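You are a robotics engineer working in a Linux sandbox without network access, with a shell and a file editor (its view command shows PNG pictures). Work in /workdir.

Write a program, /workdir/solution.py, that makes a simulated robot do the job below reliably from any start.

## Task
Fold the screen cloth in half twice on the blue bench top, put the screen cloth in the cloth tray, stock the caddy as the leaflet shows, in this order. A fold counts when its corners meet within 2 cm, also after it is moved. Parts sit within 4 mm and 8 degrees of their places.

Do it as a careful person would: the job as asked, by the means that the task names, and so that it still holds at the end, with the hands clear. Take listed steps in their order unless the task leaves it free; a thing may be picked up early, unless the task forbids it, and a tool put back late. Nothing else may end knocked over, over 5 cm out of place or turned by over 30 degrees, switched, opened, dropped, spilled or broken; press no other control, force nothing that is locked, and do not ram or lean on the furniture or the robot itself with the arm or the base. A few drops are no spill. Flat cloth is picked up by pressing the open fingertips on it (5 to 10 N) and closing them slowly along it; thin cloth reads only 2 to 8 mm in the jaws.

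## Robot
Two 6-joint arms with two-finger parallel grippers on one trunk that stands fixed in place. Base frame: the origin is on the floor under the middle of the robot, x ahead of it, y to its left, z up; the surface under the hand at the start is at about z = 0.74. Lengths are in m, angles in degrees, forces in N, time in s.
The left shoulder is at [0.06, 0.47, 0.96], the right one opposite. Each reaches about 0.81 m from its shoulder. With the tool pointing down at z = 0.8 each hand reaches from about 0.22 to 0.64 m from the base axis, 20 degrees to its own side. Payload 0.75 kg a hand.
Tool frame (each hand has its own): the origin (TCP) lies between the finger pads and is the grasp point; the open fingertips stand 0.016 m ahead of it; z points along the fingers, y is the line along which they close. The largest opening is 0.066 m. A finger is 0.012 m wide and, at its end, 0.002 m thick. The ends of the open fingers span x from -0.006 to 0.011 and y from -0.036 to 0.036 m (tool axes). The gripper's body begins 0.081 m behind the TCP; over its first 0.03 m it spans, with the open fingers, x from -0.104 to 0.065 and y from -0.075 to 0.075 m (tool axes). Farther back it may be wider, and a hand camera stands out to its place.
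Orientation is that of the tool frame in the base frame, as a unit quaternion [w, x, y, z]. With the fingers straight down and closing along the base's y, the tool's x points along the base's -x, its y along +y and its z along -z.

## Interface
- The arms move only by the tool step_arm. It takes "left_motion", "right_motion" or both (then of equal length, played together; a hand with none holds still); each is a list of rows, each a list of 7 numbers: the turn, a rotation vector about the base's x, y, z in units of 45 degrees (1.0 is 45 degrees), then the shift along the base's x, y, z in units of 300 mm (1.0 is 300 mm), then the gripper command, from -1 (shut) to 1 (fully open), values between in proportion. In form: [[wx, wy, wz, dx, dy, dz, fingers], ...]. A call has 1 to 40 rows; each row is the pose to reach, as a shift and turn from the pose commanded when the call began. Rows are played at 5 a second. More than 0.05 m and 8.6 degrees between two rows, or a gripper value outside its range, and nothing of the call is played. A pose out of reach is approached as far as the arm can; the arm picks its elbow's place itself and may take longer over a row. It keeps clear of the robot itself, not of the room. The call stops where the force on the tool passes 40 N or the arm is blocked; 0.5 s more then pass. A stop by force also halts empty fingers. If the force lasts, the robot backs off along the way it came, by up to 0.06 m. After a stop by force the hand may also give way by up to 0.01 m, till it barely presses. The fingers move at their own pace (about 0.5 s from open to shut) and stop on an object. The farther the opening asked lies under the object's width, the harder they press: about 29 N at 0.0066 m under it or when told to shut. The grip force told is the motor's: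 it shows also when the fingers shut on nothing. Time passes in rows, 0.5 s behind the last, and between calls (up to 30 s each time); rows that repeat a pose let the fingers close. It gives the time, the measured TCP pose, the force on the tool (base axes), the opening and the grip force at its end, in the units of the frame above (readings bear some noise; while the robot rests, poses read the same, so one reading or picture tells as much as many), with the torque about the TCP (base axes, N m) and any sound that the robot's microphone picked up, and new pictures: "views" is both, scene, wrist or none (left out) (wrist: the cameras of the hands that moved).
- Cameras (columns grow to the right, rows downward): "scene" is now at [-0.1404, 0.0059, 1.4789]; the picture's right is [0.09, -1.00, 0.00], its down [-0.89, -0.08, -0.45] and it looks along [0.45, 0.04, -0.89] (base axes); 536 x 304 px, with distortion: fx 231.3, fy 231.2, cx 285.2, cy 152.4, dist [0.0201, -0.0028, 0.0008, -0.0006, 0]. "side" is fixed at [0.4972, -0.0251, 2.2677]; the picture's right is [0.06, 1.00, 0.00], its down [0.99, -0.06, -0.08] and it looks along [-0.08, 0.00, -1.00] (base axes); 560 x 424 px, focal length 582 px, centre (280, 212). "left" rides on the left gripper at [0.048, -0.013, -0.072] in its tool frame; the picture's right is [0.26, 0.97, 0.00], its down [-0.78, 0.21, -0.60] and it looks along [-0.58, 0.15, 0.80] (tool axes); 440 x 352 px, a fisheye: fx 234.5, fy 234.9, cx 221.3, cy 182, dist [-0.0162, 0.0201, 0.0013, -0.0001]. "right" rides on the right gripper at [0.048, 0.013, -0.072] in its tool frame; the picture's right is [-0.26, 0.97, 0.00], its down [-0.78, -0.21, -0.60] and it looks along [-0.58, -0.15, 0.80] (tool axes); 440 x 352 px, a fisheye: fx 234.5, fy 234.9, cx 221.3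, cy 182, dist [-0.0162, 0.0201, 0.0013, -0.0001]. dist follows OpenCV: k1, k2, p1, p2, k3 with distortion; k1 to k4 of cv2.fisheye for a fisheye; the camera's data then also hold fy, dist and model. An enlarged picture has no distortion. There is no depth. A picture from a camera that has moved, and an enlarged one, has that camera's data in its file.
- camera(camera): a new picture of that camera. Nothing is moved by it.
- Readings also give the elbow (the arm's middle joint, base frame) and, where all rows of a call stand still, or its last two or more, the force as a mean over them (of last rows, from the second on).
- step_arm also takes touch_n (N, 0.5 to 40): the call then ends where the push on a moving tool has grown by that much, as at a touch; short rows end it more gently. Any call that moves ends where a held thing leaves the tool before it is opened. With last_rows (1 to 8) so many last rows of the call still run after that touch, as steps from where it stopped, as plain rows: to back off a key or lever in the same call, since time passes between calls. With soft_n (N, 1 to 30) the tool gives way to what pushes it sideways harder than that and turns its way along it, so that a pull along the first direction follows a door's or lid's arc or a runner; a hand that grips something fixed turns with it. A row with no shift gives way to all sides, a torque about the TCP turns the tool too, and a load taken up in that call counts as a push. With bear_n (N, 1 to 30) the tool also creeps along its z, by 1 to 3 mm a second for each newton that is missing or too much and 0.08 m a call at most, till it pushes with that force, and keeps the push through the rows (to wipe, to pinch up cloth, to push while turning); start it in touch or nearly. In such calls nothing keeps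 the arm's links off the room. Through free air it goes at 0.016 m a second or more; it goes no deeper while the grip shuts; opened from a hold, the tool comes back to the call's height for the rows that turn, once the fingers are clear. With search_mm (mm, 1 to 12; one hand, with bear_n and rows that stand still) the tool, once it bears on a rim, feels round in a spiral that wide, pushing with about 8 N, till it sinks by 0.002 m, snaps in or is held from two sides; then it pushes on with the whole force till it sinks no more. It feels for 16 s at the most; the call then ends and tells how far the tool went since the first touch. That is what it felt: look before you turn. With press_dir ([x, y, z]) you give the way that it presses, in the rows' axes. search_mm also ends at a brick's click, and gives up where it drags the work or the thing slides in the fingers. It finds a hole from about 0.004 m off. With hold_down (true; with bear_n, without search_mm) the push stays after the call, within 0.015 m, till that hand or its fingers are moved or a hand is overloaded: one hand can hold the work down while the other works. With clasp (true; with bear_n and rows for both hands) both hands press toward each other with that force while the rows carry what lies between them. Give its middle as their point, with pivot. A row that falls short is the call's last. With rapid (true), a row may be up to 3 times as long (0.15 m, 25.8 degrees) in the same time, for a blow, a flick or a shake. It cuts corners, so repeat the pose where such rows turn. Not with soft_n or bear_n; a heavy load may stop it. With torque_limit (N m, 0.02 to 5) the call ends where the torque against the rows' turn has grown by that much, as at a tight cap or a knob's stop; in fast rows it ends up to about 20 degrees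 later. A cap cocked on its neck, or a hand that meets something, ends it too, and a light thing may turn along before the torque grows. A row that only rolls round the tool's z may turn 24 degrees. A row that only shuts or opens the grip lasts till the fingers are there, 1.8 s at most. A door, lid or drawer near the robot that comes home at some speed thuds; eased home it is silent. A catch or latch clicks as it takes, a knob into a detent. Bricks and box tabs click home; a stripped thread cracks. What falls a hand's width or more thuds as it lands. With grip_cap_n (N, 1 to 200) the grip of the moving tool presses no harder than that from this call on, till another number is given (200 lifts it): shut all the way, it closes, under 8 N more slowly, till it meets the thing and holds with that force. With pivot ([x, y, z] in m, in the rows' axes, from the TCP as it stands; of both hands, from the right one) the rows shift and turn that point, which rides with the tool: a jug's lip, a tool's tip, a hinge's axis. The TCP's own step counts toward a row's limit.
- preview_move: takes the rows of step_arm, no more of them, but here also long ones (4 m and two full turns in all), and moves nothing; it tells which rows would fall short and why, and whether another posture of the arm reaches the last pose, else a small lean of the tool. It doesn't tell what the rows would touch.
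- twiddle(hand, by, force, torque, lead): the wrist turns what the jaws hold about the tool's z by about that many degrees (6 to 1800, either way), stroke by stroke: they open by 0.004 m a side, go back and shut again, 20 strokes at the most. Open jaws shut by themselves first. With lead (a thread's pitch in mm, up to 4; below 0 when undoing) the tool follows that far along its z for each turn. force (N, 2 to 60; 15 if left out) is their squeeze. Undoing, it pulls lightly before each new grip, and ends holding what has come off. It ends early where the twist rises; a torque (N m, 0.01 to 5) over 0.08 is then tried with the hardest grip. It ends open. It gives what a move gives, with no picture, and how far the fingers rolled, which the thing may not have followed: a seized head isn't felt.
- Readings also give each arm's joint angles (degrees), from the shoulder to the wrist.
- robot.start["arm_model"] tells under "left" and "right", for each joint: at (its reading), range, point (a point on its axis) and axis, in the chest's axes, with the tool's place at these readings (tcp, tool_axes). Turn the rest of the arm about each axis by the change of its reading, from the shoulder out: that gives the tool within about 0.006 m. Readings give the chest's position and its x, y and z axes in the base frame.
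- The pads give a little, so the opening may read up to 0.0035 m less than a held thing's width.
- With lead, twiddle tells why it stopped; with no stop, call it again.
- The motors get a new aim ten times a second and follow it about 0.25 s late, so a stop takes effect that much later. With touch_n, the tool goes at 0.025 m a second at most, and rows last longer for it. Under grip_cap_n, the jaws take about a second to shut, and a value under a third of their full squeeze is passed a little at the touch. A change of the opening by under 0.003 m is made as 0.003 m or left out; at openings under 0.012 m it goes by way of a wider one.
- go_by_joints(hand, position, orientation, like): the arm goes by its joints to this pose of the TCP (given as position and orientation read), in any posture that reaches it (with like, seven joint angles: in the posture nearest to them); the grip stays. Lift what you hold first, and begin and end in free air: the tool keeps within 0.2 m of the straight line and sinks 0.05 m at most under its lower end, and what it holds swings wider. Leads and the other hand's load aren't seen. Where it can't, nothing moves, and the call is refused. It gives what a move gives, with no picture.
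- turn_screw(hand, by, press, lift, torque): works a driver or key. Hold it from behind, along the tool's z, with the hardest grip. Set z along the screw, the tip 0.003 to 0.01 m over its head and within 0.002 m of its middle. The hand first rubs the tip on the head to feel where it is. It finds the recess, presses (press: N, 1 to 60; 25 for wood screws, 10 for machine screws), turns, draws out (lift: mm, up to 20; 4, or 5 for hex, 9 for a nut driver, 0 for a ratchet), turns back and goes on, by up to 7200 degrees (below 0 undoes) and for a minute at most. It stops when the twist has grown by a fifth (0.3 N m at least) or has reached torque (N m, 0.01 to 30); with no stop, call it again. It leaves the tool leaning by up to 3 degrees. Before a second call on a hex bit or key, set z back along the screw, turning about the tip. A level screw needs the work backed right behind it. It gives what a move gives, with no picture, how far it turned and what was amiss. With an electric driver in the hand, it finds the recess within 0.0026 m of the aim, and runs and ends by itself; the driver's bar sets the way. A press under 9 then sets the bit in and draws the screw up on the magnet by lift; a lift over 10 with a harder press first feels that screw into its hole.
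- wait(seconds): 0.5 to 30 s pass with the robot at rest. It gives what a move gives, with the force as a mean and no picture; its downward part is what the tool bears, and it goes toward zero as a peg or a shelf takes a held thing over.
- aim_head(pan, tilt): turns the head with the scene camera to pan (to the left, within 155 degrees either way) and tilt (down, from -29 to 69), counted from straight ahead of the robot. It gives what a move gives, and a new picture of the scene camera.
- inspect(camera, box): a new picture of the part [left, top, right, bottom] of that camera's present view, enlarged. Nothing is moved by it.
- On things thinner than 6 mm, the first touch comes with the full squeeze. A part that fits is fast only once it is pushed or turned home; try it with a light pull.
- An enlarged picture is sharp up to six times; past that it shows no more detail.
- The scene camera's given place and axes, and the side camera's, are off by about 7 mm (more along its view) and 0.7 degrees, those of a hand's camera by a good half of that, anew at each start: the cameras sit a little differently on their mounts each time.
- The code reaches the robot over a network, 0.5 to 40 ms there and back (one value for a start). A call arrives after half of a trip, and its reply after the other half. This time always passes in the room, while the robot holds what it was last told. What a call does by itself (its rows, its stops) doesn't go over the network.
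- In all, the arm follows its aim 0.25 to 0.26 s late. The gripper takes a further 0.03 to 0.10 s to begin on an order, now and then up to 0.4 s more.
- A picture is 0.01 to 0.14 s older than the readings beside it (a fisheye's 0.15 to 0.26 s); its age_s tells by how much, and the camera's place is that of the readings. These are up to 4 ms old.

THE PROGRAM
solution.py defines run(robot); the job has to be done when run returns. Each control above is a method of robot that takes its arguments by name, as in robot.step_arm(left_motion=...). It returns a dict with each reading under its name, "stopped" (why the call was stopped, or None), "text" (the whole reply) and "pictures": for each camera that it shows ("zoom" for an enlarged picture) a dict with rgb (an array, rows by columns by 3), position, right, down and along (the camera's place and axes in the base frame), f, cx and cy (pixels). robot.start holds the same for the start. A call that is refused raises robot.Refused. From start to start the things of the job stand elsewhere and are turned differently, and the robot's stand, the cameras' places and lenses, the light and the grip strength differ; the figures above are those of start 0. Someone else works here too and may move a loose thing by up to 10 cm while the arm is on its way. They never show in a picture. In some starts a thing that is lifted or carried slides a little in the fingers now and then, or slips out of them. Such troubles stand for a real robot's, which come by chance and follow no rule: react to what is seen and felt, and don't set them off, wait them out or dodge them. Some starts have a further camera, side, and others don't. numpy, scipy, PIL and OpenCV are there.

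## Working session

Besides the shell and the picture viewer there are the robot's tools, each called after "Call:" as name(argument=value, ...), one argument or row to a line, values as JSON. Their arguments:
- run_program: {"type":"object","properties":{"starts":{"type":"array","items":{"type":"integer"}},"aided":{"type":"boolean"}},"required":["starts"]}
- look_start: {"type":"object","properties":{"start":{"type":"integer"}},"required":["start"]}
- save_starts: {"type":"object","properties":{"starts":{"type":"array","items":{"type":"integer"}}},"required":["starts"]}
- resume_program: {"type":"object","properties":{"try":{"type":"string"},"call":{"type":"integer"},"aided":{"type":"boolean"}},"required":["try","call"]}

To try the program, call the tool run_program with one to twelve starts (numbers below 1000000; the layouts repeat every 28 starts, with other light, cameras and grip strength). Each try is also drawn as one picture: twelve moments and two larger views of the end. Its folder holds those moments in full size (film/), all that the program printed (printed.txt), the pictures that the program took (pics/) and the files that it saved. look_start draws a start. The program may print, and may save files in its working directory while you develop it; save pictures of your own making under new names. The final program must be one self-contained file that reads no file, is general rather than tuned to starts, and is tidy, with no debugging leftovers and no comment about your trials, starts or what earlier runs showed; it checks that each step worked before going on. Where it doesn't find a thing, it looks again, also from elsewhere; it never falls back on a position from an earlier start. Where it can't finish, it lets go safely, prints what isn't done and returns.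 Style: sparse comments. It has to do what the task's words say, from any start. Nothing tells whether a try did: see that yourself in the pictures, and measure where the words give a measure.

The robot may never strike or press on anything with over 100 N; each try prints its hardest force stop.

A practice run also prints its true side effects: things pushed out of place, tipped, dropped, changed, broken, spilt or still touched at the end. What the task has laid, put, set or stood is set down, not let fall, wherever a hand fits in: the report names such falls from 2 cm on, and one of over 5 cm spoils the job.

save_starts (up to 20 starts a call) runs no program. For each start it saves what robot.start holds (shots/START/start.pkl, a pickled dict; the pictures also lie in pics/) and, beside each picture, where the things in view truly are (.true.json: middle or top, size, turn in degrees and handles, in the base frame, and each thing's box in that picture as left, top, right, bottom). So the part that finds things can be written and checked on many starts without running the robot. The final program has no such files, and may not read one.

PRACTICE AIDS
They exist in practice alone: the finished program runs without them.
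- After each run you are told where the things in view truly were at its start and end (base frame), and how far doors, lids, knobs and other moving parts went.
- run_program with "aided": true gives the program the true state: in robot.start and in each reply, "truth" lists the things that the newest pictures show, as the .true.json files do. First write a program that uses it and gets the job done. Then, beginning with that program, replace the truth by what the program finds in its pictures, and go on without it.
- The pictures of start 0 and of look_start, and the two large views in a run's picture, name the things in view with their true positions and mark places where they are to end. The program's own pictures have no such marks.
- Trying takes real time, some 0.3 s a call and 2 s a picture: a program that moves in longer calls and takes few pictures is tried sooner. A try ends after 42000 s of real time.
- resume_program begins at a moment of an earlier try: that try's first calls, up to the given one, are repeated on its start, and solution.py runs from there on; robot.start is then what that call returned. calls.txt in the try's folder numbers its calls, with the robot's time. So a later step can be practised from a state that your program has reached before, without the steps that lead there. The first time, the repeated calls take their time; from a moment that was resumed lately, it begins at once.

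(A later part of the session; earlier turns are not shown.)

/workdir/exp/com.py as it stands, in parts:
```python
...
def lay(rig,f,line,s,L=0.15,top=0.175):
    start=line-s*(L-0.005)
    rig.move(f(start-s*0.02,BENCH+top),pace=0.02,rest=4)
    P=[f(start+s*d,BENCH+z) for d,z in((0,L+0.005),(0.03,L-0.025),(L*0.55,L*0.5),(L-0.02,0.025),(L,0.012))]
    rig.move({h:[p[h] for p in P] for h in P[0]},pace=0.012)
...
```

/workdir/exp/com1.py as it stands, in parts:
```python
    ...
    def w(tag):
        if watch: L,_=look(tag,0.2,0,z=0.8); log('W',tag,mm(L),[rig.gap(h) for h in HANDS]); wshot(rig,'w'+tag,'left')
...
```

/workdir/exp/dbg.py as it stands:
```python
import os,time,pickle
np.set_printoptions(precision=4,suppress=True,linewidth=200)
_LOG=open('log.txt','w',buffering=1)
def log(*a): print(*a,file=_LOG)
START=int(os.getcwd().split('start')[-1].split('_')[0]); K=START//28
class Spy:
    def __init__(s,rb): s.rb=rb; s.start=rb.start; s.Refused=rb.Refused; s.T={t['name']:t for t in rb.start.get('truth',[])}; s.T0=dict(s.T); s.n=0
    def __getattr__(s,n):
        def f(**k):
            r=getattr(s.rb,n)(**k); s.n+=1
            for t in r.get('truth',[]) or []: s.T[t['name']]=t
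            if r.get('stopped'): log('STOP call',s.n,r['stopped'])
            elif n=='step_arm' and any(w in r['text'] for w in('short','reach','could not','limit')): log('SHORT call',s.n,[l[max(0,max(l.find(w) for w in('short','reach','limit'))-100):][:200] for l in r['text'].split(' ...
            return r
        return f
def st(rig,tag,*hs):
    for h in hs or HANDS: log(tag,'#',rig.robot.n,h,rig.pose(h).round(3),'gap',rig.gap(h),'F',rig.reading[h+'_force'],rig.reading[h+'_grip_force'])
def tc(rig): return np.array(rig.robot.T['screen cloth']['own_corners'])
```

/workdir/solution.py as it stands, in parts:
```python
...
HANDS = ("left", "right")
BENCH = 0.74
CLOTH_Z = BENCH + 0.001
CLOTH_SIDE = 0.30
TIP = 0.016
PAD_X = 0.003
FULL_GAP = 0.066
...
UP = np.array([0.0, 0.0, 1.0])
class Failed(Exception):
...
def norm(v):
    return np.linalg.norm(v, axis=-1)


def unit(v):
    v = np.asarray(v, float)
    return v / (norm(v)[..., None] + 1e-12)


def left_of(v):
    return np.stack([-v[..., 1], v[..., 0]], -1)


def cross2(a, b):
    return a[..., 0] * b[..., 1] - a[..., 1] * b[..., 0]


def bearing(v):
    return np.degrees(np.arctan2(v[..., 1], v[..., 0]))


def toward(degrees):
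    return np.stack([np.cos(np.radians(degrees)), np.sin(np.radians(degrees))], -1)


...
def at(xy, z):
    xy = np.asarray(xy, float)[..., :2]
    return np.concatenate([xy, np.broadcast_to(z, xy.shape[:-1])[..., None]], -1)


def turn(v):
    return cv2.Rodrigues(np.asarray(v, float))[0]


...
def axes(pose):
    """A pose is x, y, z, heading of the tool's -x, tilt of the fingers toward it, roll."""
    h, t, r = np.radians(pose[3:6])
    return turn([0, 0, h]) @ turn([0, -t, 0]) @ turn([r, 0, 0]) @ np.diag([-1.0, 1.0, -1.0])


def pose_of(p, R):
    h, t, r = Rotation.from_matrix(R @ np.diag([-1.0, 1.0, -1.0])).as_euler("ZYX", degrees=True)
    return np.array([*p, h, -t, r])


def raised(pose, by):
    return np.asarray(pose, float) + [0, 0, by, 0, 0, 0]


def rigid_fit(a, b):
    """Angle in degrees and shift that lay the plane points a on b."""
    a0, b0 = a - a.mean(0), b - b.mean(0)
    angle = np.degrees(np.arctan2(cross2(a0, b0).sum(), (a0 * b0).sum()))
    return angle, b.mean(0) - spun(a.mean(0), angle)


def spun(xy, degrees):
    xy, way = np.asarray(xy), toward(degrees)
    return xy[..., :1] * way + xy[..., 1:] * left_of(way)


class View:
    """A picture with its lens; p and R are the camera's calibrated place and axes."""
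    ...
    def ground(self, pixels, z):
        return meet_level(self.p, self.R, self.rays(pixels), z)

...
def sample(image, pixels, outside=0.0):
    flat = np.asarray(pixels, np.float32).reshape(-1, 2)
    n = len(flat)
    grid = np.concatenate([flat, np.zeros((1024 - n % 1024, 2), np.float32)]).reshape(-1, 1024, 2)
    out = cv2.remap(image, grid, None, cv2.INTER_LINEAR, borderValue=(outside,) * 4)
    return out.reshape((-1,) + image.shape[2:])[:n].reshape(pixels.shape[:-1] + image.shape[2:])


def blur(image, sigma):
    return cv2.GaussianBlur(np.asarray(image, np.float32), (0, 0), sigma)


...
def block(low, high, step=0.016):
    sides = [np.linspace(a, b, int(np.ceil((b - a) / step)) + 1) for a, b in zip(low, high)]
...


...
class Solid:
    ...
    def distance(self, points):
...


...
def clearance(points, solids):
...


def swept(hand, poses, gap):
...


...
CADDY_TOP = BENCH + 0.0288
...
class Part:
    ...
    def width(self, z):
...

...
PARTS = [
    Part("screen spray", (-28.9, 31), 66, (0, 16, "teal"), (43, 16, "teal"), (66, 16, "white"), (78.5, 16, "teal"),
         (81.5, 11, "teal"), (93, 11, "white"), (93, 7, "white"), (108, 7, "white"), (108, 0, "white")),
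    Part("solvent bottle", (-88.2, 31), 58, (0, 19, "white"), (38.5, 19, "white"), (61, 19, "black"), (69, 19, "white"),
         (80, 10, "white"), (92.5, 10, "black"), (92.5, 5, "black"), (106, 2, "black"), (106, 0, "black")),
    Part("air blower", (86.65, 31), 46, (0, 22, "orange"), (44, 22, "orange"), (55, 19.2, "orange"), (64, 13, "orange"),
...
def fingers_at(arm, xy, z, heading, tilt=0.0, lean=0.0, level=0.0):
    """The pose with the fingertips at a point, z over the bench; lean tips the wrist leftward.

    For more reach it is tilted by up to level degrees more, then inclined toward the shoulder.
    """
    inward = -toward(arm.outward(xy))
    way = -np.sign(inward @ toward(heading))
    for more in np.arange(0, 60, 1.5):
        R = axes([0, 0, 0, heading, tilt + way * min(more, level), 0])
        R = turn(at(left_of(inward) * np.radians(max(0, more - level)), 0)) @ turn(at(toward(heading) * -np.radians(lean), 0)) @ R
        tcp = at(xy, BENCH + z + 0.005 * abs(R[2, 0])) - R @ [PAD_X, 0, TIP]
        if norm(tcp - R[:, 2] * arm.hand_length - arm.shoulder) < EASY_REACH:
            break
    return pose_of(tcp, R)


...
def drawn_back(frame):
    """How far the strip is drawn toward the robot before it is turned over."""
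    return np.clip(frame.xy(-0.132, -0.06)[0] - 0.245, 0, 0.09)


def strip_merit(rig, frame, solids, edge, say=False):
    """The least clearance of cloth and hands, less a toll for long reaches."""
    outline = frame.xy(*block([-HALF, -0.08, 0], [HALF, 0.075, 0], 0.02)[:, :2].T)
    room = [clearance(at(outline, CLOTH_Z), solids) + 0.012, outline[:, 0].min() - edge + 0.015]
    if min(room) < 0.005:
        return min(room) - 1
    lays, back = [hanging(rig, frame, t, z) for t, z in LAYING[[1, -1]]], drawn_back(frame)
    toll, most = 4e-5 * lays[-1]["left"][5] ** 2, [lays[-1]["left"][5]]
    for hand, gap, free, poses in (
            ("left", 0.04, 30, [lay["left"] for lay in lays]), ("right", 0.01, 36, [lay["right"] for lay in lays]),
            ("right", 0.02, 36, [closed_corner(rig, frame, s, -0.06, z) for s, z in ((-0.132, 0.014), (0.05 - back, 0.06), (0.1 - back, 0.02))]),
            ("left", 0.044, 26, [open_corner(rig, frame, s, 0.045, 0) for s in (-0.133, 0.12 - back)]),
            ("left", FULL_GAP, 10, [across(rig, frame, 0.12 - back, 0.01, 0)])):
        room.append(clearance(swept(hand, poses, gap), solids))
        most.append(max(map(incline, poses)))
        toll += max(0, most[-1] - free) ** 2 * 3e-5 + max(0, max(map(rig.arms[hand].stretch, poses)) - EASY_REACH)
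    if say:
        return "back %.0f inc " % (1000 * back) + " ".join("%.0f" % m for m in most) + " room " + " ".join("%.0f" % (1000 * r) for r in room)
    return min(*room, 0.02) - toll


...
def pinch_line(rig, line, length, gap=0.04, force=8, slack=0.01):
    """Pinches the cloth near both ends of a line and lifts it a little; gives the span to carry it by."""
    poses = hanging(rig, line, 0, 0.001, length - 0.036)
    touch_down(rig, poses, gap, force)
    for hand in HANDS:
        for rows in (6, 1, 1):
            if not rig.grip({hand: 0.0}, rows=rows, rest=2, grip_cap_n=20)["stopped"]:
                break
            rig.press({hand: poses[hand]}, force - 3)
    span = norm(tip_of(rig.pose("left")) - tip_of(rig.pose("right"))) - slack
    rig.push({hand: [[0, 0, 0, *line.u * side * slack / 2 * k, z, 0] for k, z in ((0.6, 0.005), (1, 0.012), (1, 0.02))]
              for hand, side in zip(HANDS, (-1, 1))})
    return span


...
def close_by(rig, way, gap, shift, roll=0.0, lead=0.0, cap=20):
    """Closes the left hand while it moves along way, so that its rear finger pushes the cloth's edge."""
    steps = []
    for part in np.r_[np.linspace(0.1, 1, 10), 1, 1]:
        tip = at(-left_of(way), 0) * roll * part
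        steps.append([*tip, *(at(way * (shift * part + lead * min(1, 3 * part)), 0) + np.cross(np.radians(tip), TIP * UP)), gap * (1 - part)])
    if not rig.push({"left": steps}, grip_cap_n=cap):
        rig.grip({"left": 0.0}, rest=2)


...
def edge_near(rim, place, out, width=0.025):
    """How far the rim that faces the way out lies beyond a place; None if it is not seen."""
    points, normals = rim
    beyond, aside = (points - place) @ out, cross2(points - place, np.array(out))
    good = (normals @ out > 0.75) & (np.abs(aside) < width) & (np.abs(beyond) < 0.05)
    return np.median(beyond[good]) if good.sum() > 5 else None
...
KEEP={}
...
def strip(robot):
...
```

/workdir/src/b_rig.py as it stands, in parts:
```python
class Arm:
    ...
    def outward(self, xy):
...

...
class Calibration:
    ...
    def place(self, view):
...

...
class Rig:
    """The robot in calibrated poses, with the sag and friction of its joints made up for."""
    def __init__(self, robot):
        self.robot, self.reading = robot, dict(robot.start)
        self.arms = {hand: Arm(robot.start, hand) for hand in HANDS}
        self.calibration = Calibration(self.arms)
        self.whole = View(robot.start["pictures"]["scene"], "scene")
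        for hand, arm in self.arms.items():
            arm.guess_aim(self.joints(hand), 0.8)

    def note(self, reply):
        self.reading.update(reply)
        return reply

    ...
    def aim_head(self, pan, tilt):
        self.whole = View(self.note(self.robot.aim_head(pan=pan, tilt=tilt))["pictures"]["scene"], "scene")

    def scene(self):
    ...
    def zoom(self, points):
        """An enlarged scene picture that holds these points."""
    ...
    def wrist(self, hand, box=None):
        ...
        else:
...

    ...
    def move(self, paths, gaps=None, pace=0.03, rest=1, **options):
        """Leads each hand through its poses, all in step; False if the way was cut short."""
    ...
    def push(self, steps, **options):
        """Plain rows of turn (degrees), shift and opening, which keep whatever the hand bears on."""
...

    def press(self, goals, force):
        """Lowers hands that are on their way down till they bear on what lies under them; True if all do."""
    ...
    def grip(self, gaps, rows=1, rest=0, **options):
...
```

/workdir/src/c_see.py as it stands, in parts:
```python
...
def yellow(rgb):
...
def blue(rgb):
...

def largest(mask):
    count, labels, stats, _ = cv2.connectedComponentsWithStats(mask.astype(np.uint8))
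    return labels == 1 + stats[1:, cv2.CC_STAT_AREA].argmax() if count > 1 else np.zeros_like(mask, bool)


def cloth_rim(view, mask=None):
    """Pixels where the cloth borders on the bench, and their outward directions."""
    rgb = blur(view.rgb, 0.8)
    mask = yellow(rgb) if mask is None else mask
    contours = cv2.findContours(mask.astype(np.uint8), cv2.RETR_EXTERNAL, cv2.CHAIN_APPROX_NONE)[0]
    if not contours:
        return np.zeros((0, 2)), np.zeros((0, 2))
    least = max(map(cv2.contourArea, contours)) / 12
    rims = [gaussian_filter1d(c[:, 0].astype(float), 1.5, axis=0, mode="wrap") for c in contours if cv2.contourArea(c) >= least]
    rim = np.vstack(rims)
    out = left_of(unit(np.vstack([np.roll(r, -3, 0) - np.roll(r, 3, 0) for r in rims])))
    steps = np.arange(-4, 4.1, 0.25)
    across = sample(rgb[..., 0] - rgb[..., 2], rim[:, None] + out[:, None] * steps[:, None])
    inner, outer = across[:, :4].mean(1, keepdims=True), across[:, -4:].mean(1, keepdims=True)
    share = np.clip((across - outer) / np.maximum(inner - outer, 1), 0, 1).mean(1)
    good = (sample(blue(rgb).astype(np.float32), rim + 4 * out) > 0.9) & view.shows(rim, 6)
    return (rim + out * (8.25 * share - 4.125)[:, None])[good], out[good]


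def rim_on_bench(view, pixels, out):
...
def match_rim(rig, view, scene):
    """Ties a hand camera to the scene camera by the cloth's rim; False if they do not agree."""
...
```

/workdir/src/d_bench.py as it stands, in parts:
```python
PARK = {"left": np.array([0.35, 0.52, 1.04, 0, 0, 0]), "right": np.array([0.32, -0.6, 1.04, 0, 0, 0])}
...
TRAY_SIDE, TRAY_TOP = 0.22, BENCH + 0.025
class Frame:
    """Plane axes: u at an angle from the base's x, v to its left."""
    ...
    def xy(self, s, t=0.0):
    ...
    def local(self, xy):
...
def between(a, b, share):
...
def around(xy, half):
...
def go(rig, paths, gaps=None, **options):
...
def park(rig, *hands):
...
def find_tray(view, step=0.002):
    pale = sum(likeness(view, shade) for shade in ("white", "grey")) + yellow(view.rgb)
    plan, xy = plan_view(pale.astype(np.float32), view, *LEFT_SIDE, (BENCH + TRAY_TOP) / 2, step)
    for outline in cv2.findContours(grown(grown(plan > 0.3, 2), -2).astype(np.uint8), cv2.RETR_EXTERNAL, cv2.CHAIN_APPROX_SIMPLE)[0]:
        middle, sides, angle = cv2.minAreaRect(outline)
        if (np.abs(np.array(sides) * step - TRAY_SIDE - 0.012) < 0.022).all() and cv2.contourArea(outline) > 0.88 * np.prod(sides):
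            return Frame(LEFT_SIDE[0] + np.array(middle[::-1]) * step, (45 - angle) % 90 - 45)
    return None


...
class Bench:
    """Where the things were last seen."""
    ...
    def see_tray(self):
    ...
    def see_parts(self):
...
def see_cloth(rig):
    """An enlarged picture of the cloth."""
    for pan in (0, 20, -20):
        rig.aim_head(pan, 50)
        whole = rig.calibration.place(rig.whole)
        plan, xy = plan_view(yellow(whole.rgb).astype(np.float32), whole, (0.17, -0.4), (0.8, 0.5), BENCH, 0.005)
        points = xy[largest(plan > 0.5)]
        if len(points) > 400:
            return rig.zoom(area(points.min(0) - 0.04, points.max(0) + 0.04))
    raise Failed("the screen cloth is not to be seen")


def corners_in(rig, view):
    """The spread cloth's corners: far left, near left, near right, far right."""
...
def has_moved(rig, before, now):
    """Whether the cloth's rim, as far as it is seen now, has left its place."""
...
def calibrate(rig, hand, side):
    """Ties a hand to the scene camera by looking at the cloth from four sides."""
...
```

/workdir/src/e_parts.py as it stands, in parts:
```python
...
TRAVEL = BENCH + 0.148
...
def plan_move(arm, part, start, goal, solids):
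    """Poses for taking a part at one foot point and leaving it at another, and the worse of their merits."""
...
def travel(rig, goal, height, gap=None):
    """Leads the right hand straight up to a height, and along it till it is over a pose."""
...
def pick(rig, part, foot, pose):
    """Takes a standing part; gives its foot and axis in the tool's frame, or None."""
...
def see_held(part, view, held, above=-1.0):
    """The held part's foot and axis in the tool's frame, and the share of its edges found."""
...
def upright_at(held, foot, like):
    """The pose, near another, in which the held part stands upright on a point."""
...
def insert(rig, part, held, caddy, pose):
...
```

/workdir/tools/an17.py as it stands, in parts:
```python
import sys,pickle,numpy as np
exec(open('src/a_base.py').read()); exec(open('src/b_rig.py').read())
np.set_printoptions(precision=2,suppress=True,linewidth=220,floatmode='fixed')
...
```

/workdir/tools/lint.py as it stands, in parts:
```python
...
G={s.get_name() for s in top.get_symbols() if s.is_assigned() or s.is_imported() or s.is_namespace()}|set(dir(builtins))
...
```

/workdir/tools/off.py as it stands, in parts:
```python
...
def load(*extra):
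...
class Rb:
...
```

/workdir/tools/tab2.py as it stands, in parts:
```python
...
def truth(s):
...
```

```bash
cd /workdir && python - <<'E'
s=open('src/d_bench.py').read()
s=s.replace("(BENCH + TRAY_TOP) / 2, step)","TRAY_TOP - 0.008, step)").replace('''        whole = rig.calibration.place(rig.whole)
''','''        whole = rig.scene()
''')
open('src/d_bench.py','w').write(s)
s=open('src/b_rig.py').read()
s=s.replace('''        self.whole = View(self.note(self.robot.aim_head(pan=pan, tilt=tilt))["pictures"]["scene"], "scene")
''','''        if self.head != (pan, tilt):
            self.head = pan, tilt
            self.whole = View(self.note(self.robot.aim_head(pan=pan, tilt=tilt))["pictures"]["scene"], "scene")
''').replace('''        self.whole = View(robot.start["pictures"]["scene"], "scene")
''','''        self.whole, self.head = View(robot.start["pictures"]["scene"], "scene"), None
''').replace('def note(self, reply)','def take(self, reply)').replace('self.note(','self.take(')
open('src/b_rig.py','w').write(s)
s=open('src/c_see.py').read()
s=s.replace('''def largest(mask)''','''def pale(rgb):
    return (np.ptp(rgb, axis=-1) < 0.22 * rgb.max(-1)) & (rgb.max(-1) > 0.45 * np.percentile(rgb.max(-1), 97))


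def largest(mask)''').replace('''def cloth_rim(view, mask=None):
    """Pixels where the cloth borders on the bench, and their outward directions."""
    rgb = blur(view.rgb, 0.8)
    mask = yellow(rgb) if mask is None else mask
    contours = cv2.findContours(mask.astype(np.uint8),''','''def cloth_rim(view, ground=blue):
    """Pixels where the cloth borders on what it lies on, and their outward directions."""
    rgb = blur(view.rgb, 0.8)
    contours = cv2.findContours(yellow(rgb).astype(np.uint8),''').replace("sample(blue(rgb).astype(np.float32), rim + 4 * out)","sample(ground(rgb).astype(np.float32), rim + 4 * out)")
open('src/c_see.py','w').write(s)
E
cat > src/f_cloth.py <<'E'


HALF = CLOTH_SIDE / 2
EASY_REACH = 0.582
SPAN = CLOTH_SIDE - 0.036
LAYING = np.array([[0.112, 0.175], [0.106, 0.150], [0.08, 0.125], [-0.005, 0.068], [-0.045, 0.036], [-0.06, 0.03]])
U, V = np.eye(2)


def tip_of(pose):
    return pose[:3] + axes(pose) @ [PAD_X, 0, TIP]


def incline(pose):
    return np.degrees(np.arccos(-axes(pose)[2, 2]))


def fingers_at(arm, xy, z, heading, tilt=0.0, lean=0.0, level=0.0):
    """The pose with the fingertips at a point, z over the bench; lean tips the wrist leftward.

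    For more reach it is tilted by up to level degrees more, then inclined toward the shoulder.
    """
    inward = -toward(arm.outward(xy))
    way = -np.sign(inward @ toward(heading))
    for more in np.arange(0, 60, 1.5):
        R = axes([0, 0, 0, heading, tilt + way * min(more, level), 0])
        R = turn(at(left_of(inward) * np.radians(max(0, more - level)), 0)) @ turn(at(toward(heading) * -np.radians(lean), 0)) @ R
        tcp = at(xy, BENCH + z + 0.005 * abs(R[2, 0])) - R @ [PAD_X, 0, TIP]
        if norm(tcp - R[:, 2] * arm.hand_length - arm.shoulder) < EASY_REACH:
            break
    return pose_of(tcp, R)


def hanging(rig, frame, t, z, span=SPAN):
    """Both hands at the ends of the cloth's middle line, which runs along u."""
    return {hand: fingers_at(rig.arms[hand], frame.xy(side * span / 2, t), z, frame.angle + 90 + 90 * side,
                             level=45 if z < 0.04 and frame.angle > 45 else 18 * (side > 0)) for hand, side in zip(HANDS, (1, -1))}


def closed_corner(rig, frame, s, t, z):
    return fingers_at(rig.arms["right"], frame.xy(s, t), z, frame.angle, lean=-26)


def open_corner(rig, frame, s, t, z, lean=0.0):
    return fingers_at(rig.arms["left"], frame.xy(s, t), z, frame.angle - 90, 22, lean, 18)


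def across(rig, frame, s, t, z, lean=0.0):
    return fingers_at(rig.arms["left"], frame.xy(s, t), z, frame.angle - 90, 4, lean, 35)


def together(rig, stations, gaps=None, **options):
    return rig.move({hand: [station[hand] for station in stations] for hand in stations[0]}, gaps, **options)


def drawn_back(frame):
    """How far the strip is drawn toward the robot before it is turned over."""
    return np.clip(frame.xy(-0.132, -0.06)[0] - 0.245, 0, 0.09)


def strip_work(rig, frame):
    """The hands' poses in making a strip and folding it: hand, opening, the incline that does no harm, poses."""
    lays, back = [hanging(rig, frame, t, z) for t, z in LAYING[[1, -1]]], drawn_back(frame)
    return (("left", 0.04, 30, [lay["left"] for lay in lays]), ("right", 0.01, 36, [lay["right"] for lay in lays]),
            ("right", 0.02, 36, [closed_corner(rig, frame, s, -0.06, z) for s, z in ((-0.132, 0.014), (0.05 - back, 0.06), (0.1 - back, 0.02))]),
            ("left", 0.044, 26, [open_corner(rig, frame, s, 0.045, 0) for s in (-0.133, 0.12 - back)]),
            ("left", FULL_GAP, 10, [across(rig, frame, 0.12 - back, 0.01, 0)]))


def strip_points(frame, open_edge=0.075):
    return at(frame.xy(*block([-HALF, -0.08, 0], [HALF, open_edge, 0], 0.02)[:, :2].T), CLOTH_Z)


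def strip_merit(rig, frame, solids, edge):
    """The least clearance of cloth and hands, less a toll for long reaches."""
    outline = strip_points(frame)
    room = [clearance(outline, solids) + 0.012, outline[:, 0].min() - edge + 0.015]
    if min(room) < 0.005:
        return min(room) - 1
    toll, work = 0.3 * max(0, -clearance(strip_points(frame, LAYING[1, 0]), solids)), strip_work(rig, frame)
    for hand, gap, harmless, poses in work:
        room.append(clearance(swept(hand, poses, gap), solids))
        toll += max(0, max(map(incline, poses)) - harmless) ** 2 * 3e-5 + max(0, max(map(rig.arms[hand].stretch, poses)) - EASY_REACH)
    return min(*room, 0.02) - toll - 4e-5 * work[0][3][-1][5] ** 2


def plan_strip(rig, near, solids, edge):
    def merit(place):
        return strip_merit(rig, Frame(place[:2], place[2]), solids, edge)
    places = block([0.4, near[1] - 0.06, 0], [0.49, near[1] + 0.09, 0], 0.03)
    found = [max((place + [0, 0, angle] for place in places), key=merit) for angle in (0, 15)]
    for step in (0.015, 0.008, 0.004):
        changes = block([-1] * 3, [1] * 3, 1) * [step, step, 400 * step]
        found = [max(place + changes, key=merit) for place in found]
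    best = max(found, key=merit)
    return Frame(best[:2], best[2]), merit(best)


def middle_line(corners):
    """The line to fold along, u pointing to the left, and its length."""
    left, right = corners[:2].mean(0), corners[2:].mean(0)
    return Frame((left + right) / 2 - 0.003 * left_of(unit(left - right)), bearing(left - right)), norm(left - right)


def make_room(rig, bench, corners):
    """Plans where the strip will lie, and sets aside the parts that stand in the way."""
    line, length = middle_line(corners)
    pinch = swept("right", [hanging(rig, line, 0, z, length - 0.036)["right"] for z in (0, 0.03, 0.06)], 0.04)
    blocking = [part for part, xy in bench.parts.items() if clearance(pinch, part.solids(xy)) < 0.009]
    frame, merit = plan_strip(rig, line.origin, bench.solids(blocking), bench.edge)
    if merit < 0.004:
        frame, merit = plan_strip(rig, line.origin, bench.solids(PARTS), bench.edge)
    needed = np.vstack([pinch, strip_points(frame)] + [swept(hand, poses, gap) for hand, gap, _, poses in strip_work(rig, frame)])
    blocking = [part for part, xy in bench.parts.items() if clearance(needed, part.solids(xy)) < 0.004 or part in blocking]
    note("plan", frame.origin * 1000, frame.angle, merit * 1000, [part.name for part in blocking])
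    for part in blocking:
        set_aside(rig, bench, part, np.vstack([needed, at(line.xy(*block([-HALF, -HALF, 0], [HALF, HALF, 0])[:, :2].T), CLOTH_Z)]))
    return frame, bool(blocking)


def rim_in(view, frame, ground=blue):
    points, normals = rim_on_bench(view, *cloth_rim(view, ground))
    return frame.local(points), spun(normals, -frame.angle)


def edge_near(rim, place, out, width=0.025):
    """How far the rim that faces the way out lies beyond a place; None if it is not seen."""
    points, normals = rim
    beyond, aside = (points - place) @ out, cross2(points - place, np.array(out))
    good = (normals @ out > 0.75) & (np.abs(aside) < width) & (np.abs(beyond) < 0.05)
    return np.median(beyond[good]) if good.sum() > 5 else None


def corner_near(rim, place, along):
    """The open corner near a place, at the end of the cloth that faces the way along; None if it is not seen."""
    corner = np.array(place, float)
    for _ in range(2):
        end, side = edge_near(rim, corner - 0.022 * V, along, 0.018), edge_near(rim, corner - 0.025 * along, V, 0.02)
        corner += (end or 0) * along + (side or 0) * V
    return None if end is None or side is None else corner


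def touch_down(rig, poses, gap, force):
    go(rig, {hand: [raised(pose, 0.028), raised(pose, 0.008)] for hand, pose in poses.items()}, dict.fromkeys(poses, gap), pace=0.008)
    return rig.press(poses, force)


def pinch_line(rig, line, length, gap=0.04, force=8, slack=0.01):
    """Pinches the cloth near both ends of a line and lifts it a little; gives the span to carry it by."""
    poses, empty = hanging(rig, line, 0, 0.001, length - 0.036), HANDS
    for _ in range(4):
        touch_down(rig, {hand: poses[hand] for hand in empty}, gap, force)
        for hand in empty:
            for rows in (6, 1, 1):
                rig.press({hand: poses[hand]}, force if rows > 1 else force - 3)
                if rig.grip({hand: 0.0}, rows=rows, rest=2, grip_cap_n=20):
                    break
        note("pinch", [rig.gap(hand) for hand in HANDS], *[(rig.pose(hand) - poses[hand]) * [1000, 1000, 1000, 1, 1, 1] for hand in HANDS])
        if min(map(rig.gap, HANDS)) > 0.001:
            span = norm(tip_of(rig.pose("left")) - tip_of(rig.pose("right"))) - slack
            together(rig, [hanging(rig, line, 0, z, span + less) for z, less in ((0.005, 0.4 * slack), (0.012, 0), (0.025, 0))], pace=0.008)
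            if min(map(rig.gap, HANDS)) > 0.001:
                return span
            together(rig, [hanging(rig, line, 0, 0.005, span + slack)], pace=0.008)
        empty = [hand for hand in HANDS if rig.gap(hand) <= 0.001]
        go(rig, {hand: raised(poses[hand], 0.02) for hand in empty}, dict.fromkeys(empty, gap), pace=0.008, grip_cap_n=200)
    raise Failed("the cloth could not be pinched")


def take_cloth(rig, bench):
    """Gets hold of the spread cloth by its middle line; gives that line, the span and the place for the strip."""
    for _ in range(5):
        scene = see_cloth(rig)
        frame, changed = make_room(rig, bench, corners_in(rig, scene))
        if changed:
            park(rig, "right")
            continue
        line, length = middle_line(corners_in(rig, scene))
        together(rig, [hanging(rig, line, 0, 0.16, CLOTH_SIDE)], dict.fromkeys(HANDS, 0.04), rest=2)
        if not has_moved(rig, scene, rig.zoom(around(line.origin, 0.25))):
            for hand in HANDS:
                match_rim(rig, rig.wrist(hand), scene)
            line, length = middle_line(corners_in(rig, scene))
            together(rig, [hanging(rig, line, 0, z, length - 0.036) for z in (0.12, 0.035)], pace=0.02)
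            if not has_moved(rig, scene, rig.zoom(around(line.origin, 0.25))):
                return line, pinch_line(rig, line, length), frame
        park(rig, *HANDS)
        bench.see_tray()
        bench.see_parts()
        park(rig, "right")
    raise Failed("the cloth does not stay in its place")


def lay_strip(rig, line, span, frame):
    """Lets the cloth hang in half, turns it and lays it down; the right hand keeps its hold."""
    top, over = LAYING[0, 1], Frame(frame.xy(0, LAYING[0, 0]), frame.angle)
    together(rig, [hanging(rig, line, 0, z, span) for z in (0.045, 0.1, top)], pace=0.015)
    together(rig, [hanging(rig, between(line, over, k), 0, top, span) for k in np.linspace(0.125, 1, 8)], pace=0.02, rest=6)
    stations = [hanging(rig, frame, t, z, span) for t, z in LAYING[1:]]
    t, z = LAYING[-1]
    stations[-1]["right"] = closed_corner(rig, frame, -span / 2, t, z)
    together(rig, stations, pace=0.012)
    note("laid", [rig.gap(hand) for hand in HANDS])
    rig.grip({"left": 0.03}, rows=2, rest=1, grip_cap_n=200)
    rig.move({"left": raised(rig.pose("left"), 0.04), "right": closed_corner(rig, frame, -span / 2 - 0.004, t - 0.004, 0.013)}, pace=0.008)
    go(rig, {"left": [hanging(rig, frame, 0.12, 0.15, 0.2)["left"], open_corner(rig, frame, -0.07, 0.17, 0.16)]})


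def close_by(rig, way, gap, shift, roll=0.0, lead=0.0):
    """Closes the left hand while it moves along way, so that its rear finger pushes the cloth's edge."""
    steps = []
    for part in np.r_[np.linspace(0.1, 1, 10), 1, 1]:
        tip = at(-left_of(way), 0) * roll * part
        steps.append([*tip, *(at(way * (shift * part + lead * min(1, 3 * part)), 0) + np.cross(np.radians(tip), TIP * UP)), gap * (1 - part)])
    if not rig.push({"left": steps}, grip_cap_n=20):
        rig.grip({"left": 0.0}, rest=2)


def straddle(rig, frame, posture, edge, t, out, gap, lean, force):
    """Sets the left hand down with one finger on the cloth and the other just beyond its end, which faces out along u."""
    s = edge + out * (0.005 - gap / 2)
    for _ in range(3):
        touch_down(rig, {"left": posture(rig, frame, s, t, 0.002, out * lean)}, gap, force)
        rig.grip({"left": gap}, rest=1)
        pose = rig.pose("left")
        finger = frame.local(pose[:3] + axes(pose) @ [0.008, -out * rig.gap("left") / 2, TIP])
        beyond = edge_near(rim_in(rig.wrist("left"), frame), finger, out * U, 0.02)
        note("land", (finger - [edge, t]) * 1000, beyond and beyond * 1000, (tip_of(pose)[2] - BENCH) * 1000, pose[5])
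        if beyond is None or -0.011 < beyond < 0.0005:
            break
        s += out * (beyond + 0.005)
        rig.move({"left": raised(pose, 0.025)}, pace=0.012)


def fold_strip(rig, frame):
    """Takes the strip's near end by both corners and lays it on the far end; gives the packet's open corner."""
    rim = rim_in(rig.zoom(around(frame.origin, 0.2)), frame)
    near, far = (corner_near(rim, [way * HALF, 0.07], way * U) for way in (-1, 1))
    note("cloth", frame, "f1", near, far, [edge_near(rim, [s, -0.075], -V, 0.03) for s in (-0.05, 0.11)])
    if near is None or far is None:
        raise Failed("the folded strip is not to be seen")
    gap, held = 0.044, frame.local(tip_of(rig.pose("right")))
    go(rig, {"left": open_corner(rig, frame, near[0] + 0.015, near[1] - 0.005, 0.05)}, {"left": gap}, rest=2)
    seen = corner_near(rim_in(rig.wrist("left"), frame), near, -U)
    near = near if seen is None else seen
    note("near", near * 1000)
    t = near[1] - 0.024
    straddle(rig, frame, open_corner, near[0], t, -1, gap, 2.5, 6)
    close_by(rig, frame.u, gap, 0.019)
    ahead, back = frame.local(tip_of(rig.pose("left")))[0] - held[0], drawn_back(frame)

    def both(s, z, ahead, aside=0.0):
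        return {"left": open_corner(rig, frame, s + ahead, t + aside, z), "right": closed_corner(rig, frame, s, held[1] + 0.004 + aside, z)}
    together(rig, [both(held[0] + 0.005, 0.03, ahead), both(held[0] - back + 0.02, 0.06, ahead)], pace=0.01, rest=2)
    note("cloth", frame, "take", rig.gap("left") * 1000, back * 1000)
    far[0] -= max(0, back - 0.012)
    aside = far[1] - near[1]
    together(rig, [both(far[0] - s, z, ahead, aside * share) for s, z, share in ((0.22, 0.08, 0.3), (0.16, 0.088, 0.6), (0.115, 0.072, 0.9))],
             pace=0.012, rest=2)
    seen = corner_near(rim_in(rig.wrist("left"), frame), far, U)
    note("cloth", frame, "far", far, seen)
    far = far if seen is None else seen
    aside, end = far[1] - near[1] - SIDEWAYS, far[0] - 0.052
    together(rig, [both(end - s, z, 0.012, aside) for s, z in ((0.045, 0.062), (0.015, 0.034), (0, 0.015))], pace=0.012)
    rig.move({"left": both(end, 0.012, 0.015, aside)["left"]}, pace=0.004)
    for s, z, more, pace in ((0.008, 0.012, 0.022, 0.004), (0.03, 0.012, 0.02, 0.006), (0.034, 0.055, 0.02, 0.015)):
        together(rig, [both(end + s, z, more, aside)], {"left": 0.03, "right": 0.024}, pace=pace, grip_cap_n=200)
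    go(rig, {"right": [closed_corner(rig, frame, end - 0.02, held[1] - 0.03, 0.13), PARK["right"]]})
    return far


def flatten(rig, frame, corner, z=0.0):
    """Presses down the corners that curl up."""
    for s, t in TAPS:
        pose = across(rig, frame, corner[0] - s, corner[1] - t, z + 0.006)
        go(rig, {"left": raised(pose, 0.04)}, {"left": 0.0})
        touch_down(rig, {"left": pose}, 0.0, 3)
        go(rig, {"left": raised(pose, 0.04)}, pace=0.015)
        note("cloth", frame, "tap")


def lay_in_tray(rig, bench, frame, corner):
    """Gathers the packet's four layers at their open end and draws it into the tray."""
    gap, inset, shift, roll, lead = TAKE
    t = corner[1] - inset
    go(rig, {"left": across(rig, frame, corner[0] - 0.025, t, 0.06)}, {"left": gap}, rest=2)
    end = corner[0] + (edge_near(rim_in(rig.wrist("left"), frame), [corner[0], t], U, 0.015) or 0)
    straddle(rig, frame, across, end, t, 1, gap, 3, 5)
    close_by(rig, -frame.u, gap, shift, roll, lead)
    packet = Frame(frame.xy(*corner - 0.074), frame.angle)
    hold = packet.local(tip_of(rig.pose("left")))
    goal, way = Frame(bench.tray.origin, bench.tray.angle + 90), unit(hold * [1, SLANT])
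    rig.push({"left": [[0, 0, 0, 0, 0, z, 0] for z in (0.004, 0.008, 0.012, 0.012)]})
    note("hold", hold * 1000, rig.gap("left") * 1000)
    stations = ((packet, 0.01, 0.04), (between(packet, goal, 0.3), 0, 0.075), (goal, -0.1, 0.075), (goal, -0.03, 0.045), (goal, 0, 0.021))
    rig.move({"left": [across(rig, where, *hold + way * by, z) for where, by, z in stations]}, pace=0.012)
    note("cloth", goal, "down", rig.gap("left") * 1000)
    rig.grip({"left": 0.03}, rows=4, rest=2, grip_cap_n=200)
    go(rig, {"left": raised(rig.pose("left"), 0.06)}, pace=0.015, rest=2)
    seen = corner_near(rim_in(rig.wrist("left"), goal, pale), [0.074, 0.074], U)
    note("cloth", goal, "tray", seen)
    flatten(rig, goal, np.array([0.074, 0.074]) if seen is None else seen, 0.004)
E
python - <<'E'
s=open('/workdir/src/e_parts.py').read()
s+='''

def set_aside(rig, bench, part, needed):
    """Stands a part on a free spot, clear of some points."""
    arm, solids, start = rig.arms["right"], bench.solids([part]), at(bench.parts[part], BENCH)
    spots = block([max(bench.edge + 0.04, 0.27), -0.56, BENCH], [0.62, 0.0, BENCH], 0.015)
    room = np.min([cKDTree(needed[needed[:, 2] < BENCH + part.height + 0.02, :2]).query(spots[:, :2])[0] - 0.01]
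                  + [solid.distance(spots) for solid in solids] + [np.full(len(spots), 0.07)], axis=0)
    spots = spots[np.argsort(0.03 * norm(spots - start) - room)[:5]]
    spot, (take, leave, _) = max(((spot, plan_move(arm, part, start, spot, solids)) for spot in spots), key=lambda plan: plan[1][2])
    held = pick(rig, part, start, take)
    if held is None:
        return bench.see_parts()
    travel(rig, leave, BENCH + 0.125 + part.hold)
    held, _ = see_held(part, rig.wrist("right"), held)
    goal = upright_at(held, spot, leave)
    rig.move({"right": [raised(goal, 0.03), raised(goal, 0.006)]}, pace=0.015)
    rig.press({"right": goal}, 3)
    rig.grip({"right": part.width(part.hold - 0.008) + 0.012}, rows=3, rest=1, grip_cap_n=200)
    rig.move({"right": raised(rig.pose("right"), TRAVEL - rig.pose("right")[2])}, pace=0.015)
    bench.parts[part] = spot[:2]
'''
open('/workdir/src/e_parts.py','w').write(s)
E
cat > exp/h1.py <<'E'
RIG=[None]; KEEP={}; NK=[0]
def keep(tag,v,**k):
    cv2.imwrite('s_%s.png'%tag,v.rgb[...,::-1].astype(np.uint8)); d=dict(v.__dict__); d['rgb']=v.rgb.astype(np.uint8); d['likeness']={}
    pickle.dump(dict(view=d,truth=dict(RIG[0].robot.T),**k),open('k_%s.pkl'%tag,'wb'))
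_w=Rig.wrist; _z=Rig.zoom
def _wr(self,h,box=None):
    v=_w(self,h,box); keep('%03d%s'%(self.robot.n,h[0]),v); return v
def _zo(self,p):
    v=_z(self,p); keep('%03dz'%self.robot.n,v); return v
Rig.wrist=_wr; Rig.zoom=_zo
mm=lambda a:' '.join('(%s)'%' '.join('%.0f'%(1000*v) for v in r) for r in a)
SC=[None]
def world(rig):
    """truth -> calibrated frame, by the spread cloth"""
    v,T=SC[0]; C=corners_in(rig,v); C=np.array([C[norm(C-t).argmin()] for t in T]); ang,sh=rigid_fit(T,C)
    return lambda xy: spun(np.array(xy)[...,:2],ang)+sh
_sc=see_cloth
def see_cloth(rig):
    v=_sc(rig)
    if rig.robot.T['screen cloth']['lies_open']>0.95 or SC[0] is None: SC[0]=v,tc(rig)[:,:2]
    return v
def fmt(a): return ' '.join('%.1f'%x if isinstance(x,float) else str(np.round(x,1)) if isinstance(x,np.ndarray) else str(x) for x in a)
def true_off(rig,p):
    t=rig.robot.T[p.name]; C=rig.robot.T['cleaning caddy']; return 'true %s z%.0f t%d'%(((t['centre'][:2]-spun(p.hole,C['yaw'])-C['centre'][:2])*1000).round(1),(t['foot_top_z'][0]-CADDY_TOP)*1000,t['tilt'])
def note(tag,*a):
    rig=RIG[0]; T=rig.robot.T; n='#%d'%rig.robot.n
    if tag=='tray': t=a[0].tray; log('N tray',n,t and ((t.origin-world(rig)(T['cloth tray inside']['top']))*1000).round(),a[0].edge)
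    elif tag=='parts':
        to=world(rig); log('N parts',n,'caddy %.2f'%a[1],((a[0].caddy[:2]-to(T['cleaning caddy']['centre']))*1000).round(),' '.join('%.2f/%.0f'%(e,1000*norm(xy-to(T[p.name]['centre']))) for p,(xy,e) in a[2].items()))
    elif tag=='cloth':
        f=a[0]; rig.zoom(around(f.xy(0.0),0.2)); t=T['screen cloth']; Q=tc(rig)[[3,0,1,2]]; L=np.c_[f.local(world(rig)(Q)),Q[:,2]-0.741]
        ex=[(np.array([np.nan if y is None else y for y in x])*1000) if isinstance(x,(list,np.ndarray)) else x for x in a[2:]]
        if a[1] in('f1','take','far'): txt=mm([L[1]-L[0],L[2]-L[3]])+' c3,c2 '+mm(L[[0,3],:2])
        else: txt=mm(L[1:]-L[0])+' max %.0f top %.0f c3 '%(1000*norm(Q[:,None]-Q).max(),t['top_z']*1000-740)+mm(L[:1])
        log('C',a[1],n,txt,fmt(ex))
    else: log('N',tag,n,fmt(a))
E
cat > exp/e40.py <<'E'
SIDEWAYS=0.006; TAPS=[(0.008,0.014)]
TAKE,SLANT=[((0.064,0.06,0.032,2,0.01),0),((0.064,0.03,0.032,2,0.01),0.7),((0.048,0.028,0.021,1,0.003),0.7)][START%3]
def run(robot):
    rig=RIG[0]=Rig(Spy(robot)); bench=Bench(rig)
    try:
        park(rig,*HANDS)
        for hand,side in (('right',-1),('left',1)): calibrate(rig,hand,side)
        bench.see_tray(); bench.see_parts(); park(rig,'right')
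        line,span,frame=take_cloth(rig,bench)
        lay_strip(rig,line,span,frame)
        corner=fold_strip(rig,frame); note('cloth',frame,'f2')
        flatten(rig,frame,corner); log('N variant',START%3)
        lay_in_tray(rig,bench,frame,corner); park(rig,'left'); rig.zoom(around(bench.tray.origin,.15))
    except Failed as e: log('FAILED',e)
E
cat > tools/mk.sh <<'E'
#!/bin/sh
cd /workdir; cat src/[a-f]_*.py exp/dbg.py exp/h1.py "$@" > solution.py; python3 tools/lint.py
E
tools/mk.sh exp/e40.py; python -c "
import pickle;print(pickle.load(open('/workdir/runs/045_start0/k_p0_05.pkl','rb'))['truth']['screen cloth'])"
cat > tools/pl6.py <<'E'
import sys; sys.path.insert(0,'/workdir/tools')
from off import *; G=load(); globals().update(G)
def bench_of(n):
    T=truth(n); T={t['name']:t for t in T} if isinstance(T,list) else T
    rig=Rig(Rb(n)); b=Bench(rig); b.parts={p:np.array(T[p.name]['centre'][:2]) for p in PARTS if p.name in T}; c=T['cleaning caddy']; b.caddy=np.r_[c['centre'][:2],c['yaw']]
    top=np.array(T['blue bench top']['top'][:2]); b.tray=Frame(top+[-.15,.335],0); b.edge=max(.236,top[0]-.345)
    return rig,b,np.array(T['screen cloth']['own_corners'])[[3,0,1,2],:2]
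if __name__=='__main__':
  G['set_aside']=lambda *a:0
  for n in range(int(sys.argv[1]),28,2):
    rig,b,C=bench_of(n); G['note']=lambda *a:print(n,len(b.parts),a[1].round(),round(a[2]),round(a[3]),a[4],end=' '); t=time.time(); f,_=make_room(rig,b,C)
    print('tray %.0f back %.0f inc'%(1000*clearance(strip_points(f,.106),b.solids(PARTS)),1000*drawn_back(f)),[round(max(map(incline,w[3]))) for w in strip_work(rig,f)],'%.0fs'%(time.time()-t))
E
python tools/pl6.py 0 > /tmp/a.txt & python tools/pl6.py 1 > /tmp/b.txt; wait; sort -n /tmp/a.txt /tmp/b.txt
```

```text
{'name': 'screen cloth', 'centre': [0.464, 0.05, 0.741], 'corners': [[0.616, -0.091, 0.742], [0.608, 0.198, 0.741], [0.311, 0.196, 0.741], [0.317, -0.102, 0.741]], 'top_z': 0.75, 'own_corners': [[0.311, 0.196, 0.741], [0.317, -0.102, 0.741], [0.616, -0.091, 0.742], [0.608, 0.198, 0.741]], 'lies_open': 1.0}
0 8 [430. 118.] 12 19 [] tray 1 back 69 inc [21, 38, 36, 22, 4] 4s
1 8 [418. 105.] 4 19 [] tray 29 back 46 inc [21, 39, 32, 22, 4] 4s
2 8 [407.  82.] -3 19 [] tray 7 back 27 inc [24, 38, 26, 22, 4] 4s
3 8 [407.  89.] -3 19 [] tray 1 back 27 inc [23, 39, 26, 22, 4] 4s
4 8 [441. 132.] 20 19 ['screen spray'] tray 81 back 90 inc [20, 36, 40, 22, 4] 4s
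5 8 [445.  90.] 0 16 ['solvent bottle'] tray 4 back 68 inc [30, 40, 27, 22, 4] 4s
6 8 [445. 137.] 23 18 ['screen spray'] tray 7 back 90 inc [20, 34, 43, 22, 4] 4s
7 8 [407.  82.] -3 19 [] tray 5 back 27 inc [24, 38, 26, 22, 4] 4s
8 8 [430. 125.] 12 19 ['solvent bottle'] tray 40 back 69 inc [20, 39, 37, 22, 4] 4s
9 8 [430. 118.] 12 19 [] tray 1 back 69 inc [21, 38, 36, 22, 4] 4s
10 8 [437. 131.] 18 19 [] tray 22 back 85 inc [20, 36, 39, 22, 4] 4s
11 8 [415. 135.] 9 7 [] tray 29 back 49 inc [15, 43, 39, 22, 4] 4s
12 8 [411. 119.] 2 15 [] tray 48 back 36 inc [19, 45, 33, 22, 4] 4s
13 8 [407. 103.] -4 17 [] tray 67 back 26 inc [20, 45, 27, 22, 4] 4s
14 8 [433. 128.] 15 20 ['air blower'] tray 81 back 76 inc [20, 38, 38, 22, 4] 4s
15 8 [433. 114.] 12 19 [] tray 5 back 72 inc [22, 36, 35, 22, 4] 4s
16 8 [407.  90.] -3 19 [] tray 73 back 27 inc [23, 39, 26, 22, 4] 4s
17 8 [437. 120.] 18 19 [] tray 1 back 85 inc [21, 33, 38, 22, 4] 4s
18 8 [430. 127.] 12 19 ['inspection torch'] tray 39 back 69 inc [20, 39, 37, 22, 4] 4s
19 8 [433. 128.] 15 20 [] tray 32 back 76 inc [20, 37, 38, 22, 4] 5s
20 8 [430. 118.] 12 19 [] tray 9 back 69 inc [21, 38, 36, 22, 4] 5s
21 8 [441. 127.] 17 14 ['solvent bottle'] tray 58 back 87 inc [21, 37, 38, 22, 4] 4s
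22 8 [407.  90.] -3 19 ['screen spray'] tray -0 back 27 inc [23, 39, 26, 22, 4] 4s
23 8 [437. 130.] 21 19 ['swab tube'] tray 17 back 90 inc [20, 35, 40, 22, 4] 5s
24 8 [407.  89.] -3 19 [] tray 73 back 27 inc [23, 39, 26, 22, 4] 5s
25 8 [430. 125.] 12 19 [] tray 2 back 69 inc [20, 39, 37, 22, 4] 4s
26 8 [456. 116.] 11 16 [] tray 2 back 90 inc [26, 40, 35, 22, 4] 4s
27 8 [437. 124.] 13 19 [] tray 6 back 77 inc [21, 37, 37, 22, 4] 4s
```

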